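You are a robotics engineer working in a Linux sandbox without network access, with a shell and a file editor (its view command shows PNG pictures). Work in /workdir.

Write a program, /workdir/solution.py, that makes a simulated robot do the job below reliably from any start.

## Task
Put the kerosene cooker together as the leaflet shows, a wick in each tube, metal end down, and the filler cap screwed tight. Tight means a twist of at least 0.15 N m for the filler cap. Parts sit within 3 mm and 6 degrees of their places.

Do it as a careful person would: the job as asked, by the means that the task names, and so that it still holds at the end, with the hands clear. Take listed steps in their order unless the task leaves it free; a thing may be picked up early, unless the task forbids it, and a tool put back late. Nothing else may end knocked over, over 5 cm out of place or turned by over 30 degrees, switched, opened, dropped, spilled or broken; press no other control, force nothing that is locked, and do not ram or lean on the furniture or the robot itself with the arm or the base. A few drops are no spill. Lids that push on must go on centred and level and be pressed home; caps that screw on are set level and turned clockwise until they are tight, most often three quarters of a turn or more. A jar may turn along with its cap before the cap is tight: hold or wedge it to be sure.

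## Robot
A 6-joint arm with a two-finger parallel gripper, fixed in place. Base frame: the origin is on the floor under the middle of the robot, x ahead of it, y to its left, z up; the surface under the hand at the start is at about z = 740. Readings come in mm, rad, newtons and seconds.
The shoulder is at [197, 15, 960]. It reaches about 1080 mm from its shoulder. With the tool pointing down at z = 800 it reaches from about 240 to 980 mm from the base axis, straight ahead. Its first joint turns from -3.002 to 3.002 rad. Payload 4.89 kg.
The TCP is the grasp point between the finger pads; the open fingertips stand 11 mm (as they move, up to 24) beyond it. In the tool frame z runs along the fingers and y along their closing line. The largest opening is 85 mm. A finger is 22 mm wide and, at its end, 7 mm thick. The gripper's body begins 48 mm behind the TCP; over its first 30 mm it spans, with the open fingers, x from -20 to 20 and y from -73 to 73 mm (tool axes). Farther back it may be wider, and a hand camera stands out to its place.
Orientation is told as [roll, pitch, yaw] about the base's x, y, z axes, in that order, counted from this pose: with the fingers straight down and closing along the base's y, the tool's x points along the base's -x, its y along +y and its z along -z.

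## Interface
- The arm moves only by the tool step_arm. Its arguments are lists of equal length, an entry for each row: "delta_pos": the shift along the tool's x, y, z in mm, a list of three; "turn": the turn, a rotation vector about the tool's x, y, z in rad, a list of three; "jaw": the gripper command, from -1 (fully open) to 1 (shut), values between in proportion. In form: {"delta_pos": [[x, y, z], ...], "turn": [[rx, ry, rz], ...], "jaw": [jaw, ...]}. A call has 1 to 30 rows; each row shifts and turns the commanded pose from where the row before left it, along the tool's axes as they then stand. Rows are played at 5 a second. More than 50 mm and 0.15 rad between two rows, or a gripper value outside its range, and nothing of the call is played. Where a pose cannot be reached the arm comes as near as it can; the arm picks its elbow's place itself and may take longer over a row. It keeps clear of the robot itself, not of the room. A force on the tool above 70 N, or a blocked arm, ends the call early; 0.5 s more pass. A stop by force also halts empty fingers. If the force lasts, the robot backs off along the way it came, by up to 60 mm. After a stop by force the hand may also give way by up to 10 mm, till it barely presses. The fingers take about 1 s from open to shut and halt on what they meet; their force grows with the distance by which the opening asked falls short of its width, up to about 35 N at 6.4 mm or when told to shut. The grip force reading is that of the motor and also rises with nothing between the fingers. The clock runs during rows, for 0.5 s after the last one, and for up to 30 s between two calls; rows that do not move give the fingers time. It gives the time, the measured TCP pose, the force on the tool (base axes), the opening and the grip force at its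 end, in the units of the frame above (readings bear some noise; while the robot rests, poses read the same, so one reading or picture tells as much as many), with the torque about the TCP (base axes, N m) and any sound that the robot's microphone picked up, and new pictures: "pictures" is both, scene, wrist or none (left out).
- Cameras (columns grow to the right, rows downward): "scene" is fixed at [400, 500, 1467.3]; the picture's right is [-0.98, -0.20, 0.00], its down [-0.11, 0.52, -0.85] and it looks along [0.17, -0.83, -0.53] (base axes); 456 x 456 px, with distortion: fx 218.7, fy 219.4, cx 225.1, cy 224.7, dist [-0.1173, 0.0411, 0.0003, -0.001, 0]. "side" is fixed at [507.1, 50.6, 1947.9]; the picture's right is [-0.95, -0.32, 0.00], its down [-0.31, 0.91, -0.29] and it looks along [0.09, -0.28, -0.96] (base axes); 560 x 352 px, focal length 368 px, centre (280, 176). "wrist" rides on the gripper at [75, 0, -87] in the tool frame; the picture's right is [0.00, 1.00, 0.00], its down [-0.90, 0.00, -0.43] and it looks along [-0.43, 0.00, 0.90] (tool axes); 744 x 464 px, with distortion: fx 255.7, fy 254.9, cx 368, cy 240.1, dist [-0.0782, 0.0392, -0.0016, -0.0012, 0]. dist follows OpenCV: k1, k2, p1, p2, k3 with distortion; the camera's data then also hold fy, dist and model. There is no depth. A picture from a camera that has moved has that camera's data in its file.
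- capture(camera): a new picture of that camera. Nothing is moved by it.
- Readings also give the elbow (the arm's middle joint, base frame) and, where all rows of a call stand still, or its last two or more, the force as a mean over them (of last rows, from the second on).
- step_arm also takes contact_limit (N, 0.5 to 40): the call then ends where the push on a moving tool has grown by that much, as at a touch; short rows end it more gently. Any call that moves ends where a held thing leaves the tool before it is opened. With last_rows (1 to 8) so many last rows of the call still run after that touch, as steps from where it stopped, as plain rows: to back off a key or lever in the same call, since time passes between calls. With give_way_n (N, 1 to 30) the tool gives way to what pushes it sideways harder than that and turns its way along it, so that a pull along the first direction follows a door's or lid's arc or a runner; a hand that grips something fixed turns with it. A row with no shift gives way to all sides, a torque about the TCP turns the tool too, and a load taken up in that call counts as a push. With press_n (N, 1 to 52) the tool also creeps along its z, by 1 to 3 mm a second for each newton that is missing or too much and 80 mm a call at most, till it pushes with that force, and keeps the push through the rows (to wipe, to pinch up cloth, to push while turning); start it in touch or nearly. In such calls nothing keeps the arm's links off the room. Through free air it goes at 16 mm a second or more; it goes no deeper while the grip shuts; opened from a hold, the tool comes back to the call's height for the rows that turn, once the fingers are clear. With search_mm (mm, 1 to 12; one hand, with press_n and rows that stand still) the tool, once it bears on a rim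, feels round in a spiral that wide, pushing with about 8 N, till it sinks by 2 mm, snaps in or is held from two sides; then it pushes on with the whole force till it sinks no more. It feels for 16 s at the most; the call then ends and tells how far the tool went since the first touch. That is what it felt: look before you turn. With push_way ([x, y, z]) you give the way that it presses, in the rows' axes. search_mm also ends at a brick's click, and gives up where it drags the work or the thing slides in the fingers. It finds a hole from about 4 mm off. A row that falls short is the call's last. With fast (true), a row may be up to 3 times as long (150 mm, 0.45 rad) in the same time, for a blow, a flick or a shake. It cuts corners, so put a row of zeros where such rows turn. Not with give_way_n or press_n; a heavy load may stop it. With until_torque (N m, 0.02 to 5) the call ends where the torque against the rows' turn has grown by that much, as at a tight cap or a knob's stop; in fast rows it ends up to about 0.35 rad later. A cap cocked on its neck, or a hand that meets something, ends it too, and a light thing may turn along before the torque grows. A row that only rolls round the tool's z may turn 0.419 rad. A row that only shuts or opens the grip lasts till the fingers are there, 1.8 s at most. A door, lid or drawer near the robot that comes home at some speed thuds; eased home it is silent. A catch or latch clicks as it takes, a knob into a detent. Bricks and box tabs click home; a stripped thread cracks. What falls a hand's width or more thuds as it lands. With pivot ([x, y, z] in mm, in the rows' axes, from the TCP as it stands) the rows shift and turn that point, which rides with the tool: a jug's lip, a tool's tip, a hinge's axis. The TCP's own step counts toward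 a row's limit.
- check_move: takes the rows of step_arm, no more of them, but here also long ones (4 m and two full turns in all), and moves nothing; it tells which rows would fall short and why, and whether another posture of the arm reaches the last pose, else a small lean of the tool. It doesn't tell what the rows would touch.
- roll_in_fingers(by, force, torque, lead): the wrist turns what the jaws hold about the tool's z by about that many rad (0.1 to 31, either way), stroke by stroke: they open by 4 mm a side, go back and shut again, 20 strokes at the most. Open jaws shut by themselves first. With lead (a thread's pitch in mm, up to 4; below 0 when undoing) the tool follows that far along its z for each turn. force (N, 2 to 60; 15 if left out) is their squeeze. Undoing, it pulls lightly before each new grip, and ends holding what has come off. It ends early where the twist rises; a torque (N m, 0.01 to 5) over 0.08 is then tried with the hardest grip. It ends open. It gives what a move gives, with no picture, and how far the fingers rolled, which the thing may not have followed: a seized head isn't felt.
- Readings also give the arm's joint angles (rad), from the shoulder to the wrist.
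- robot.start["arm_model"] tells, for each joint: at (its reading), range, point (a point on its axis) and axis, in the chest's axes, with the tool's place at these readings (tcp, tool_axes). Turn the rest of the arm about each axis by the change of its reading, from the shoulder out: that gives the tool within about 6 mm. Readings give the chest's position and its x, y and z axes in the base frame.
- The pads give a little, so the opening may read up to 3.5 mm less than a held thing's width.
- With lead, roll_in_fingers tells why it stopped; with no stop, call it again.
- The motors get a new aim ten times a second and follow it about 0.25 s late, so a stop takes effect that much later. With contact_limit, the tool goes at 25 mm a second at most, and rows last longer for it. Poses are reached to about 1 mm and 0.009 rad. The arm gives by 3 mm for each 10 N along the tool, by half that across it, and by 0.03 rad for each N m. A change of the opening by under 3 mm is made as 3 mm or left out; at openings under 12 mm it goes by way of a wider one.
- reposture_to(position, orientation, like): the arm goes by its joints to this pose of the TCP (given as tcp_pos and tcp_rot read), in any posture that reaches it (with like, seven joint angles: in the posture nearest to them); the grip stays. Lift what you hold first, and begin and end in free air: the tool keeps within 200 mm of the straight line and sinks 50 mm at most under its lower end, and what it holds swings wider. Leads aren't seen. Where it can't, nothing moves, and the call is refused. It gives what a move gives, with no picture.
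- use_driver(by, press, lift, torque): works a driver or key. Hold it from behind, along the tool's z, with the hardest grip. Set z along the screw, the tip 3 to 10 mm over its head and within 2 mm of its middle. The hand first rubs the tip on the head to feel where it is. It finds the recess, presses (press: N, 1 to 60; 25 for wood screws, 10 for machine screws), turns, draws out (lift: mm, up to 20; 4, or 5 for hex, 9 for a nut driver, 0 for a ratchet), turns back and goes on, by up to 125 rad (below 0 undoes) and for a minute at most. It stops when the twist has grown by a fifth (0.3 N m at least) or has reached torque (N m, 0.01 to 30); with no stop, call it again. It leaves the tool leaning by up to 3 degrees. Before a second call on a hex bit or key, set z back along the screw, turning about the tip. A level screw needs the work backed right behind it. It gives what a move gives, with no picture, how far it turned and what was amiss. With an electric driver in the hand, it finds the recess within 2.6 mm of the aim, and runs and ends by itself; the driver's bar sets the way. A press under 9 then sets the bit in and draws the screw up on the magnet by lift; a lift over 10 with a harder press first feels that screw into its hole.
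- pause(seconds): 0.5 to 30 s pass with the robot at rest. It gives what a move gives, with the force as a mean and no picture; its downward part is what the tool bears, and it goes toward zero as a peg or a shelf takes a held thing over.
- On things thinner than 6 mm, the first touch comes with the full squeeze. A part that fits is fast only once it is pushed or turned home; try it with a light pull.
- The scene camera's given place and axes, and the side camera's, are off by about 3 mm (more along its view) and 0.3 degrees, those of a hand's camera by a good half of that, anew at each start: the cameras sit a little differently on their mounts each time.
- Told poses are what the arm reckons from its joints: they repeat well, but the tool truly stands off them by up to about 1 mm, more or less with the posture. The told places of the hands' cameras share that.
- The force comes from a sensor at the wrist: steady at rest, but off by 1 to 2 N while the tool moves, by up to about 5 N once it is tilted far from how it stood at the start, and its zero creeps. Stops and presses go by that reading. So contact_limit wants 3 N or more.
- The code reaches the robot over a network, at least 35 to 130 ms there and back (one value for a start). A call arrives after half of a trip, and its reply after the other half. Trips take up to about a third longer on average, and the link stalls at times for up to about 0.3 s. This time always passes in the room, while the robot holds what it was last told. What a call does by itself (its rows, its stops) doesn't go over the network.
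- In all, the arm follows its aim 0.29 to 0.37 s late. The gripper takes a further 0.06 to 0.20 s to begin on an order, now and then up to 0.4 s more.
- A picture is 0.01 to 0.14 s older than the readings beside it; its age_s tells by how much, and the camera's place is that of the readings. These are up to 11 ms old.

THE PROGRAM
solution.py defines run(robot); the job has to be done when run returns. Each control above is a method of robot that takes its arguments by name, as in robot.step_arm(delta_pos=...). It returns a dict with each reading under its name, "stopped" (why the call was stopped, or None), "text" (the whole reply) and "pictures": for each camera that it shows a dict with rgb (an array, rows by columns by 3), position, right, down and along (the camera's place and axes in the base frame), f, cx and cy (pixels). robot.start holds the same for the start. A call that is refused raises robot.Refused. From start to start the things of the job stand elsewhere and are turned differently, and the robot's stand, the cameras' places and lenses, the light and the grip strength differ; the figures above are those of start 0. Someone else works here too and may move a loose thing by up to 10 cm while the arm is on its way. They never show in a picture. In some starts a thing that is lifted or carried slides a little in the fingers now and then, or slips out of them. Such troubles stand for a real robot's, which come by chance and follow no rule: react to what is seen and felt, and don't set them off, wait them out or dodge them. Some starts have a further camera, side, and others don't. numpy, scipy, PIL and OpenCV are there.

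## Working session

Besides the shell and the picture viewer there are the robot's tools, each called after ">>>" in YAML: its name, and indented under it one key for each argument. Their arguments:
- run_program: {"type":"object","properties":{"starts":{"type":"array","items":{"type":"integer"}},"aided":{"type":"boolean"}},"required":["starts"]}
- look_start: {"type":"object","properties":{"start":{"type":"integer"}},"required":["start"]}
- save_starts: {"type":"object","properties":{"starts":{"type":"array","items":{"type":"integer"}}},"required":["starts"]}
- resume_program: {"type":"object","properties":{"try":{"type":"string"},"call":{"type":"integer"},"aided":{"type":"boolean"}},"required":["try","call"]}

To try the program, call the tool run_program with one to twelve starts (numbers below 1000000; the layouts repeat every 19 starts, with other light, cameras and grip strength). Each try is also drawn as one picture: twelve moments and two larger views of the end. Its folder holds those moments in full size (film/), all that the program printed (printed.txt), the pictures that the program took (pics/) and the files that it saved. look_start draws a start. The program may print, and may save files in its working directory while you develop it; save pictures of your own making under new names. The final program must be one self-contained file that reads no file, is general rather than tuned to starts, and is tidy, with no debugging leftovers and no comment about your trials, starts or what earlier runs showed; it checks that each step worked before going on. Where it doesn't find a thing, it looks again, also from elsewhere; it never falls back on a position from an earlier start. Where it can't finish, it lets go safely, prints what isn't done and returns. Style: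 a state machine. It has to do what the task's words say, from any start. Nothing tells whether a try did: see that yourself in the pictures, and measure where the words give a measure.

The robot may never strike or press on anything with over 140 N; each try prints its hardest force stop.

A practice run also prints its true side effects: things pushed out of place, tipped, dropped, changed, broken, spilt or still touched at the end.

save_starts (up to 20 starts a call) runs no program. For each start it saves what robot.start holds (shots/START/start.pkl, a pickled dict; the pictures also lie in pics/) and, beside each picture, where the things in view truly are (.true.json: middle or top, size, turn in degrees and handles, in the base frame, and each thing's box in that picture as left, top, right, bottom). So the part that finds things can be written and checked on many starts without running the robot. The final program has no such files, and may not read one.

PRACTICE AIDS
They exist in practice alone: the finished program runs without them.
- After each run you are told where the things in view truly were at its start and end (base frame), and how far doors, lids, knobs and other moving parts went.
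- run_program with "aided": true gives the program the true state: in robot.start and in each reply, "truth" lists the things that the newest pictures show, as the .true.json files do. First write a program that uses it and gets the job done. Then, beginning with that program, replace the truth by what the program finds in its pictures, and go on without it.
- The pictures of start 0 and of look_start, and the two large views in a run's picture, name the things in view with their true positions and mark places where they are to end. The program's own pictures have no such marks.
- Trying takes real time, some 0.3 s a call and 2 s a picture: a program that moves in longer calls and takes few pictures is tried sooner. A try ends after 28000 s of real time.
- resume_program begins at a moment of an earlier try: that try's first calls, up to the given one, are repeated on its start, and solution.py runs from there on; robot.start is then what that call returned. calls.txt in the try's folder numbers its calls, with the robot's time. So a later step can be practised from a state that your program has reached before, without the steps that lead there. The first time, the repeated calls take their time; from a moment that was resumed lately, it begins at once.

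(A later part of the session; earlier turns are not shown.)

```bash
cd /workdir && ls && ls runs runs/008_start17 | head -80 && cat runs/008_start17/printed.txt
```

```text
build.sh
crop.py
dev_exp.py
ex1.py
kin.py
leaf.py
lib0.py
lib1.py
m_rest.py
m_tank.py
meas.py
mont.py
pics
runs
shots
solution.py
src
start0
survey.py
survey.txt
runs:
002_start1
003_start0
004_start0
005_start17
006_start1
007_start17
008_start17

runs/008_start17:
calib.pkl
calls.txt
film
film.png
pics
printed.txt
solution.py
wicks.pkl
calib [ 620.65 -259.1   739.71] 137.65924610884736 true [ 622. -260.  740.] 138.00000000000003 mount [-1.09 -1.94 -2.02] [-4.37 -1.08 -0.19] 0.8882589710474704
6
 best [22.91 -2.51 -2.09]
locate fuel strainer [514.46 -53.36 740.  ] -38.0 true [515. -55. 740.] -38.0 q 0.87 50
 down p [513.8 -53.5 786.3] F [-0.2 -0.5  0.7] T [ 0.07 -0.03  0.01] w 40.0 0.2 t 34.5  
   err [-0.66 -0.14 -0.46]
 shut p [513.8 -53.5 786.3] F [-0.2 -0.5  0.8] T [ 0.07 -0.04  0.  ] w 24.4 35.8 t 36.2  
 brought p [ 546.8 -193.4  895.3] F [ 0.  -0.1  0.4] T [0.   0.   0.02] w 24.4 35.9 t 39.3  
 tank [ 0.56 -0.1  -0.11] 0.02 0.65 521
 hover p [ 548.2 -192.9  891.3] F [ 0.2 -0.1  0. ] T [0.   0.03 0.01] w 24.4 35.4 t 42.7  
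 in p [ 548.7 -193.8  863.8] F [ 0.7 -1.   1.9] T [0.03 0.   0.  ] w 24.4 36.2 t 45.2 stopped in row 9: the force on the tool changed by as much a 
  part z [  0.62  -0.43 -22.11]
   truth fuel strainer [549.0, -194.0, 828.0] 58.0 0 [814.0, 843.0]
 best [0.67 1.35 1.92]
locate filler cap [ 504.3  -125.6   739.44] -134.0 true [ 505. -127.  740.] -134.0 q 0.66 43
 down p [ 503.7 -126.   767.1] F [ 0.5 -0.6  0.4] T [0.08 0.08 0.  ] w 50.0 0.1 t 64.9  
   err [-0.6  -0.4  -0.37]
 shut p [ 503.7 -126.   767.3] F [ 0.2 -0.4  1.1] T [0.08 0.07 0.01] w 34.8 35.3 t 66.6  
 brought p [ 547.5 -194.3  879.1] F [-0.1 -0.8  0. ] T [0.1  0.   0.02] w 34.8 35.7 t 70.1  
 tank [ 0.13 -0.07 -0.21] -0.07 0.76 355
 hover p [ 548.3 -193.7  873.9] F [-0.5 -0.3  0.3] T [ 0.02 -0.09  0.04] w 34.8 35.3 t 72.4  
 on p [ 548.4 -193.4  862.4] F [ 0.5 -0.5  0.9] T [ 0.02  0.02 -0.01] w 34.8 35.4 t 74.0 stopped in row 5: the force on the tool changed by as much a 
  part z [ 0.17  0.38 -4.96]
 searched p [ 548.3 -193.3  862.1] F [ 4.1 -2.7  6.6] T [-0.05  0.04  0.01] w 34.8 36.2 t 91.3  
 angles: [-0.634, 0.281, 0.0, 2.032, 2.316, 1.574, -2.686]
elbow: [159.0, -63.9, 1367.8]
joints allow a turn about the tool's z of: [5.76, -0.349]
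the tool went since the first touch: [0.0, 0.1, -0.3]
chest position: [-0.1, -0.0, 959.8]
chest axes: [[1.0, 0.0, 0.0], [0.0, 1.0, 0.0], [0.0, 0.0, 1.0]]
  part z [ 0.19  0.26 -5.26]
 turn 0 p [ 549.3 -193.5  861.9] F [ 4.5 -4.   4.4] T [ 0.05 -0.01  0.08] w 34.8 35.1 t 92.8  
 turn 1 p [ 549.8 -194.4  861.4] F [ 6.7 -5.6  1.1] T [-0.09 -0.1   0.03] w 34.8 35.9 t 94.3  
 turn 2 p [ 549.  -195.1  861.1] F [ 4.1 -7.2  5.9] T [-0.06 -0.14  0.03] w 34.8 36.0 t 95.8  
 turn 3 p [ 548.  -194.8  860.7] F [ 1.6 -8.3  5.4] T [-0.09 -0.1   0.02] w 34.8 35.8 t 97.3  
 turn 4 p [ 548.  -194.   860.4] F [ 3.1 -5.6  4.2] T [0.1  0.1  0.02] w 34.8 35.3 t 98.8  
 regrip p [ 547.4 -191.9  858.4] F [2.3 0.4 0.6] T [0.07 0.02 0.02] w 34.8 36.4 t 112.2  
 turn 0 p [ 550.  -192.1  857.9] F [9.5 1.2 3.4] T [ 0.08 -0.1   0.04] w 34.8 35.7 t 113.7  
 turn 1 p [ 550.4 -194.2  857.5] F [ 9.2 -5.3  8.3] T [-0.16 -0.08  0.02] w 34.8 36.0 t 115.2  
 turn 2 p [ 549.  -196.3  857.1] F [  5.  -11.2   5.3] T [-0.21  0.1   0.01] w 34.8 35.7 t 116.7  
 turn 3 p [ 546.7 -195.7  856.7] F [-0.5 -9.6  4.6] T [-0.01  0.19  0.01] w 34.8 36.0 t 118.2  
 turn 4 p [ 545.9 -193.7  856.5] F [-3.8 -2.2  5.7] T [0.09 0.01 0.03] w 34.8 35.8 t 119.6  
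 regrip p [ 547.1 -192.1  854.9] F [-1.  -0.9  0.4] T [0.03 0.04 0.02] w 34.8 36.2 t 132.9  
 turn 0 p [ 549.4 -192.1  854.6] F [4.9 0.  4.3] T [0.06 0.13 0.05] w 34.8 35.5 t 134.4  
 turn 1 p [ 548.2 -194.1  854.2] F [ 0.1 -5.2  4.1] T [-0.03  0.04  0.25] w 34.4 35.2 t 135.9  
 turn 2 p [ 547.7 -193.8  853.4] F [-0.4 -0.8  0.3] T [ 0.06 -0.02 -0.27] w 34.8 35.1 t 137.0 stopped in row 3: the torque grew by the amount asked; the c 
time_s: 137.0
tcp_pos: [547.7, -193.8, 853.4]
tcp_rot: [-0.002, -0.007, -0.379]
ft_force: [-0.4, -0.8, 0.3]
torque: [0.06, -0.02, -0.27]
grip_width: 34.8
grasp_force: 35.1
joint angles: [-0.637, 0.295, 0.0, 2.042, 2.344, 1.571, -0.258]
elbow: [163.1, -68.1, 1366.8]
joints allow a turn about the tool's z of: [3.316, -2.793]
chest position: [-0.1, -0.0, 959.8]
chest axes: [[1.0, 0.0, 0.0], [0.0, 1.0, 0.0], [0.0, 0.0, 1.0]]
stopped in row 3: the torque grew by the amount asked; the commanded pose is now the measured one
   truth stove tank [621.0, -260.0, 791.0] -132.0 0 [740.0, 843.0]
 best [-0.94  0.05  0.17]
locate stove wick [699.6   57.71 746.  ] 136.0 true [700.  57. 746.] 136.0 q 0.94 18
 down p [699.   58.6 821.9] F [ 0.5 -1.2  1.3] T [0.14 0.04 0.01] w 24.4 0.0 t 147.9  
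   err [-0.6   0.89 -0.3 ]
 shut p [699.   58.6 822.1] F [ 0.4 -1.3  1.3] T [ 0.15  0.03 -0.01] w 10.0 35.9 t 149.6  
 brought p [ 587.  -251.1  926.3] F [-0.4 -0.8  0.4] T [ 0.11 -0.06  0.02] w 10.0 35.5 t 153.2  
 tank [-1.1   0.65 -0.08] 0.22 0.78 324
 hover p [ 584.1 -250.2  916.8] F [ 0.4 -0.7  0.8] T [ 0.1   0.07 -0.01] w 10.0 36.1 t 155.5  
 in p [ 584.  -250.4  885.8] F [ 0.  -0.9 -0.3] T [-0.05 -0.04  0.  ] w 10.0 35.4 t 158.2 stopped in row 11: the force on the tool changed by as much  
  part z [  0.66  -0.98 -25.92]
   truth stove wick [586.0, -252.0, 826.0] -136.0 0 [795.0, 857.0]
 best [13.69 -2.61 -2.44]
locate stove wick [675.89  33.36 745.98] 136.0 true [677.  32. 746.] 136.0 q 1.0 18
 down p [675.   32.8 822.2] F [-0.2 -0.5  1.1] T [ 0.06 -0.03  0.01] w 23.7 0.1 t 174.8  
   err [-0.89 -0.56  0.02]
 shut p [675.   32.8 822.2] F [-0.2 -0.4  1.2] T [ 0.05 -0.04 -0.01] w 9.6 35.2 t 176.3  
 brought p [ 596.  -286.8  927.9] F [-0.1 -0.4  0.5] T [ 0.06 -0.01  0.  ] w 9.6 35.8 t 180.0  
 tank [-0.95  0.52 -0.08] 0.22 0.85 401
 hover p [ 593.9 -286.2  916.7] F [ 0.  -0.5  0.5] T [ 0.06 -0.01  0.  ] w 9.6 36.0 t 184.5  
 in p [ 594.9 -286.3  881.7] F [ 1.4 -0.5 -0.3] T [0.06 0.   0.  ] w 9.6 35.9 t 187.3 stopped in row 11: the force on the tool changed by as much  
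  part z [  0.23  -0.46 -30.15]
   truth stove wick [586.0, -252.0, 826.0] -136.0 0 [795.0, 857.0]
   truth stove wick [596.0, -287.0, 826.0] -131.0 0 [795.0, 857.0]
 best [13.9   0.31  0.52]
locate stove wick [651.96   8.89 746.01] 136.0 true [653.   8. 746.] 136.0 q 1.0 18
 down p [652.1   8.5 821.9] F [ 0.1 -0.8  0.8] T [0.09 0.03 0.01] w 23.7 0.1 t 201.7  
   err [ 0.14 -0.39 -0.31]
 shut p [652.1   8.5 821.9] F [ 0.  -0.8  1. ] T [0.1 0.  0. ] w 10.0 35.6 t 203.4  
 brought p [ 631.8 -294.4  926.4] F [ 0.3 -0.7  0.8] T [0.09 0.03 0.01] w 10.0 35.6 t 206.9  
 tank [-0.76  0.75 -0.09] 0.22 0.85 348
 hover p [ 631.7 -292.5  916.3] F [ 0.  -0.6  1.6] T [ 0.11 -0.03  0.03] w 10.0 36.0 t 210.2  
 in p [ 631.3 -293.3  874.3] F [-1.4 -2.7 -0.2] T [-0.07  0.04 -0.01] w 10.0 35.5 t 213.4 stopped in row 13: the force on the tool changed by as much  
  part z [  0.08  -0.34 -37.22]
   truth stove wick [586.0, -252.0, 826.0] -136.0 0 [795.0, 857.0]
   truth stove wick [596.0, -287.0, 826.0] -131.0 0 [795.0, 857.0]
   truth stove wick [632.0, -294.0, 826.0] -127.0 0 [795.0, 857.0]
 best [20.1   0.78  1.05]
locate stove wick [628.21 -15.35 746.  ] 136.0 true [629. -16. 746.] 136.0 q 1.0 18
 down p [628.2 -15.6 822.1] F [ 0.3 -0.2  0.8] T [0.03 0.04 0.01] w 23.7 0.1 t 225.0  
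   err [-0.01 -0.25 -0.1 ]
 shut p [628.2 -15.6 822.1] F [ 0.4 -0.5  0.9] T [0.08 0.05 0.01] w 10.0 35.9 t 226.7  
 brought p [ 656.3 -267.1  926.4] F [ 0.3 -0.4  0.6] T [0.03 0.06 0.03] w 10.0 36.0 t 229.9  
 tank [-0.79  0.55 -0.13] 0.14 0.85 338
 hover p [ 655.1 -266.3  916.5] F [ 0.3 -0.8  0.6] T [0.07 0.06 0.02] w 10.0 35.1 t 231.1  
 in p [ 655.8 -266.7  870.7] F [ 0.4 -0.9  1.1] T [0.1  0.05 0.01] w 10.0 35.9 t 234.5 stopped in row 13: the force on the tool changed by as much  
  part z [  0.87  -0.4  -40.99]
   truth stove wick [586.0, -252.0, 826.0] -136.0 0 [795.0, 857.0]
   truth stove wick [596.0, -287.0, 826.0] -131.0 0 [795.0, 857.0]
   truth stove wick [632.0, -294.0, 826.0] -127.0 0 [795.0, 857.0]
   truth stove wick [657.0, -268.0, 826.0] -134.0 0 [795.0, 857.0]
 best [17.94  0.72  1.05]
locate stove wick [604.43 -39.93 745.98] 136.0 true [605. -41. 746.] 136.0 q 1.0 18
 down p [603.6 -39.5 823.1] F [ 0.1 -0.6  0.4] T [0.09 0.01 0.  ] w 23.7 0.0 t 244.5  
   err [-0.83  0.43  0.92]
 shut p [603.6 -39.5 823. ] F [ 0.2 -0.7  0.6] T [0.09 0.02 0.  ] w 10.0 35.8 t 246.2  
 brought p [ 643.6 -231.9  927.9] F [ 0.5 -0.1  0.7] T [ 0.01  0.08 -0.01] w 10.0 35.4 t 249.1  
 tank [-0.75  0.57 -0.11] 0.21 0.88 296
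 hover p [ 642.8 -231.   918.1] F [-0.2 -0.7  0.6] T [ 0.08 -0.02  0.  ] w 10.0 35.8 t 250.2  
 in p [ 643.  -231.4  899.1] F [ 1.  -1.1  0.1] T [0.04 0.05 0.02] w 10.0 35.5 t 252.2 stopped in row 7: the force on the tool changed by as much a 
  part z [  0.25  -0.29 -13.51]
   truth stove wick [586.0, -252.0, 826.0] -136.0 0 [795.0, 857.0]
   truth stove wick [596.0, -287.0, 826.0] -131.0 0 [795.0, 857.0]
   truth stove wick [632.0, -294.0, 826.0] -127.0 0 [795.0, 857.0]
   truth stove wick [657.0, -268.0, 826.0] -134.0 0 [795.0, 857.0]
   truth stove wick [645.0, -233.0, 826.0] -152.0 0 [795.0, 857.0]
 best [25.   -0.38  0.  ]
locate stove wick [580.7  -63.77 745.98] 136.0 true [582. -65. 746.] 136.0 q 1.0 18
 down p [580.7 -63.2 822.1] F [ 0.2 -0.6  0.5] T [0.07 0.03 0.02] w 23.7 0.1 t 265.0  
   err [-0.    0.57 -0.08]
 shut p [580.7 -63.2 822.1] F [ 0.3 -0.6  0.6] T [0.07 0.05 0.02] w 10.0 35.6 t 266.4  
 brought p [ 608.2 -223.9  927.5] F [0.4 0.  0.7] T [-0.03  0.07  0.  ] w 10.0 36.1 t 269.4  
 tank [-0.67  0.55 -0.04] 0.22 0.91 215
 hover p [ 608.8 -223.   917.1] F [-0.1 -0.1  0.1] T [ 0.02  0.02 -0.01] w 10.0 36.1 t 273.8  
 in p [ 608.6 -224.2  871.1] F [ 0.1 -0.7  0.9] T [ 0.02  0.   -0.01] w 10.0 35.3 t 277.2 stopped in row 13: the force on the tool changed by as much  
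  part z [ -0.07  -0.66 -40.7 ]
   truth stove wick [586.0, -252.0, 826.0] -136.0 0 [795.0, 857.0]
   truth stove wick [596.0, -287.0, 826.0] -131.0 0 [795.0, 857.0]
   truth stove wick [632.0, -294.0, 826.0] -127.0 0 [795.0, 857.0]
   truth stove wick [645.0, -233.0, 826.0] -152.0 0 [795.0, 857.0]
   truth stove wick [610.0, -226.0, 826.0] -132.0 0 [795.0, 857.0]
```

```bash
cd /workdir && cat src/a_geometry.py src/b_arm.py
```

```text
"""Assembles the kerosene cooker in the leaflet's order, by wrist camera and touch.

Lengths are in mm, angles in rad, forces in N. A part's frame has its origin in
the middle of its underside and z along its axis; the tank's x points at its neck.
"""
import cv2
import numpy as np
from scipy.spatial.transform import Rotation

# ---------------------------------------------------------------- geometry

X, Y, Z = np.eye(3)
TOOL_DOWN = np.diag([-1.0, 1.0, -1.0])


def turn(vector):
    return Rotation.from_rotvec(vector).as_matrix()


def turn_vector(matrix):
    return Rotation.from_matrix(matrix).as_rotvec()


def unit(v):
    return v / np.linalg.norm(v, axis=-1, keepdims=True)


def heading(angle):
    return np.stack([np.cos(angle), np.sin(angle), np.zeros_like(angle)], axis=-1)


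def bearing(v):
    return np.arctan2(v[1], v[0])


def wrap(angle, period=2 * np.pi):
    return (angle + period / 2) % period - period / 2


def apart(a, b):
    """Horizontal distance."""
    return np.linalg.norm((np.asarray(a) - b)[..., :2], axis=-1)


def swing(a, b):
    """The shortest rotation that takes direction a to direction b."""
    axis = np.cross(a, b)
    size = np.linalg.norm(axis)
    return turn(axis / size * np.arctan2(size, a @ b)) if size > 1e-9 else np.eye(3)


class Pose:
    def __init__(self, p=(0, 0, 0), R=None):
        self.p = np.array(p, float)
        self.R = np.eye(3) if R is None else R

    def __mul__(self, other):
        return Pose(self.at(other.p), self.R @ other.R)

    def inv(self):
        return Pose(-self.R.T @ self.p, self.R.T)

    def at(self, points):
        return np.asarray(points, float) @ self.R.T + self.p

    def local(self, points):
        return (np.asarray(points, float) - self.p) @ self.R

    def shifted(self, by):
        return Pose(self.p + by, self.R)

    @property
    def yaw(self):
        return bearing(self.R[:, 0])

    @property
    def tilt(self):
        return np.arccos(np.clip(self.R[2, 2], -1, 1))


def upright(p, yaw=0.0):
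    return Pose(p, turn(Z * yaw))


def pointing(yaw, lean=0.0):
    """Tool axes with the camera behind and the fingers leaning toward the bearing yaw."""
    return turn(Z * yaw) @ turn(-Y * lean) @ TOOL_DOWN


def in_boxes(eye, points, boxes):
    """Whether the sight line from eye to each point passes through one of the boxes."""
    ray = points - eye
    ray = np.where(np.abs(ray) < 1e-9, 1e-9, ray)
    hit = np.zeros(points.shape[:-1], bool)
    for low, high in boxes:
        a, b = (low - eye) / ray, (high - eye) / ray
        near, far = np.minimum(a, b).max(-1), np.maximum(a, b).min(-1)
        hit |= (near < far) & (near < 1) & (far > 0)
    return hit


def in_drums(eye, points, drums):
    """The same for upright cylinders (x, y, radius, bottom, top)."""
    ray = points - eye
    rise = np.where(np.abs(ray[..., 2]) < 1e-9, 1e-9, ray[..., 2])
    run = (ray[..., :2] ** 2).sum(-1) + 1e-9
    hit = np.zeros(points.shape[:-1], bool)
    for x, y, radius, bottom, top in drums:
        a, b = (bottom + 0.3 - eye[2]) / rise, (top - 0.3 - eye[2]) / rise
        first, last = np.maximum(np.minimum(a, b), 0), np.minimum(np.maximum(a, b), 1)
        off = np.array([x, y]) - eye[:2]
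        t = np.clip(ray[..., :2] @ off / run, first, last)
        gap = np.linalg.norm(ray[..., :2] * t[..., None] - off, axis=-1)
        hit |= (first < last) & (gap < radius - 0.3)
    return hit


# ---------------------------------------------------------------- arm and hand

FULL_OPENING = 85.0
CAMERA_IN_TOOL = np.array([75.0, 0.0, -87.0])
POSITION_STEP, ANGLE_STEP = 1.0, 0.009
STILL = (np.zeros(3), np.zeros(3))


def tip_reach(opening):
    """How far the fingertips stand beyond the TCP."""
    return 24.2 - 13.2 * (max(opening - 10, 0) / 75) ** 2.2


def hand_boxes(opening):
    """The fingers, their links and the palm as boxes in the tool frame."""
    half, tip = opening / 2, tip_reach(opening)
    right = [((-11, half, tip - 12), (11, half + 8, tip)),
             ((-11, half, tip - 38), (11, half + 13, tip - 12)),
             ((-15, half, tip - 58), (15, half + 31, tip - 38)),
             ((-20, 0, -85), (20, max(half + 31, 62), tip - 58))]
    left = [((a[0], -b[1], a[2]), (b[0], -a[1], b[2])) for a, b in right]
    palm = [((-38, -45, -200), (38, 45, -66))]
    return [(np.array(a, float), np.array(b, float)) for a, b in right + left + palm]


def hand_points(opening):
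    """Points on the hand and its camera, in the tool frame."""
    camera = (np.array([40.0, -32, -125]), np.array([100.0, 32, -70]))
    clouds = []
    for low, high in hand_boxes(opening) + [camera]:
        low = np.maximum(low, [-999, -999, -130])
        axes = [np.linspace(a, b, int((b - a) / 11) + 2) for a, b in zip(low, high)]
        cloud = np.stack(np.meshgrid(*axes), -1).reshape(-1, 3)
        clouds.append(cloud[np.isclose(cloud, low).any(1) | np.isclose(cloud, high).any(1)])
    return np.vstack(clouds)


class Arm:
    """Moves the tool to absolute poses and keeps the newest readings."""

    def __init__(self, robot):
        self.robot = robot
        self._read(robot.start)
        self.aim = self.pose
        self.opening = self.width if self.reply["grasp_force"] < 10 else 0.0
        model = robot.start.get("arm_model")
        self._measure_links(model)

    def _measure_links(self, model):
        self.hub, self.offset, self.length = np.array([60.0, 0, 960.0]), 134.0, 817.0
        self.wrist_link, self.tool_link, self.roll_range = 100.0, 242.0, 3.05

    def _read(self, reply):
        self.reply = reply
        self.pose = Pose(reply["tcp_pos"],
                         Rotation.from_euler("xyz", reply["tcp_rot"]).as_matrix() @ TOOL_DOWN)
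        self.width = reply["grip_width"]
        self.force = np.array(reply["ft_force"], float)
        self.torque = np.array(reply["torque"], float)
        self.stopped = reply["stopped"]

    def posture(self, pose):
        """Distance from shoulder to wrist, and angle of the last joint, for a tool pose."""
        along = pose.R[:, 2]
        wrist = pose.p - self.tool_link * along - self.hub
        first = bearing(wrist) - np.arcsin(min(1, self.offset / np.hypot(*wrist[:2])))
        across = heading(first + np.pi / 2)
        link = unit(np.cross(across, along))
        span = wrist + self.wrist_link * link - self.offset * across
        roll = np.arctan2(along @ np.cross(link, pose.R[:, 0]), link @ pose.R[:, 0])
        return np.linalg.norm(span), roll, [self.hub + span + k * across for k in (-25, 30, 85, 134)]

    def reaches(self, pose, spare=8.0, roll_spare=0.15):
        span, roll, _ = self.posture(pose)
        return 190 < span < self.length - spare and abs(roll) < self.roll_range - roll_spare

    def outward(self, p):
        """The yaw at which the last joint is in the middle of its range, for a place."""
        return bearing(p - self.hub) - np.arcsin(min(1, self.offset / apart(p, self.hub)))

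    def play(self, rows, **options):
        """Plays rows of (shift, turn) in tool axes; False if they were stopped."""
        jaw = float(np.clip(1 - 2 * self.opening / FULL_OPENING, -1, 1))
        for first in range(0, len(rows), 30):
            batch = rows[first:first + 30]
            self._read(self.robot.step_arm(delta_pos=[list(map(float, row[0])) for row in batch],
                                           turn=[list(map(float, row[1])) for row in batch],
                                           jaw=[jaw] * len(batch), **options))
            for shift, spin in batch:
                self.aim = self.aim * Pose(shift, turn(spin))
            if self.stopped or "press_n" in options or "give_way_n" in options:
                self.aim = self.pose
            if self.stopped:
                return False
        return True

    def line(self, start, goal, step=40.0, angle=0.13):
        """Poses along the straight line, rolling the way that the last joint can go."""
        roll = self.posture(start)[1] - self.posture(goal)[1]
        tip = swing(start.R[:, 2], goal.R[:, 2])
        spin = turn_vector((tip @ start.R).T @ goal.R)[2]
        spin -= 2 * np.pi * np.round((spin + roll) / (2 * np.pi))
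        tip = turn_vector(tip)
        count = int(max(1, np.ceil(np.linalg.norm(goal.p - start.p) / step),
                        np.ceil(np.hypot(spin, np.linalg.norm(tip)) / angle)))
        return [Pose(start.p + t * (goal.p - start.p), turn(t * tip) @ start.R @ turn(Z * t * spin))
                for t in np.linspace(0, 1, count + 1)[1:]]

    def move(self, *goals, step=40.0, angle=0.13, rest=1, **options):
        poses = [self.aim]
        for goal in goals:
            poses += self.line(poses[-1], goal, step, angle)
        steps = [a.inv() * b for a, b in zip(poses, poses[1:])]
        return self.play([(s.p, turn_vector(s.R)) for s in steps] + [STILL] * rest, **options)

    def settle(self, goal, point=(0, 0, 0)):
        """Brings a point of the tool to the motors' nearest step to where goal has it."""
        point = np.array(point, float)
        for _ in range(3):
            spin = turn_vector(goal.R @ self.pose.R.T)
            spin = np.round(spin / ANGLE_STEP / 1.3) * ANGLE_STEP
            shift = goal.at(point) - self.pose.p - turn(spin) @ self.pose.R @ point
            shift = np.round(shift / POSITION_STEP / 1.15) * POSITION_STEP
            if not (shift[:2].any() or spin.any() or abs(shift[2]) > 1):
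                break
            if np.linalg.norm(shift) > 20 or np.linalg.norm(spin) > 0.1:
                return False
            aim = self.aim
            if not self.play([(aim.R.T @ shift, aim.R.T @ spin), STILL]):
                return False
            self.aim = goal
        return True

    def feel(self, shift, limit=4.0, step=4.0):
        """Moves by a shift in base axes until something pushes back; True if it did."""
        return not self.move(self.aim.shifted(shift), step=step, rest=0, contact_limit=limit)

    def grip(self, opening):
        self.opening = opening
        self.play([STILL] * 2)

    def picture(self):
        return self.robot.capture(camera="wrist")["pictures"]["wrist"]
```

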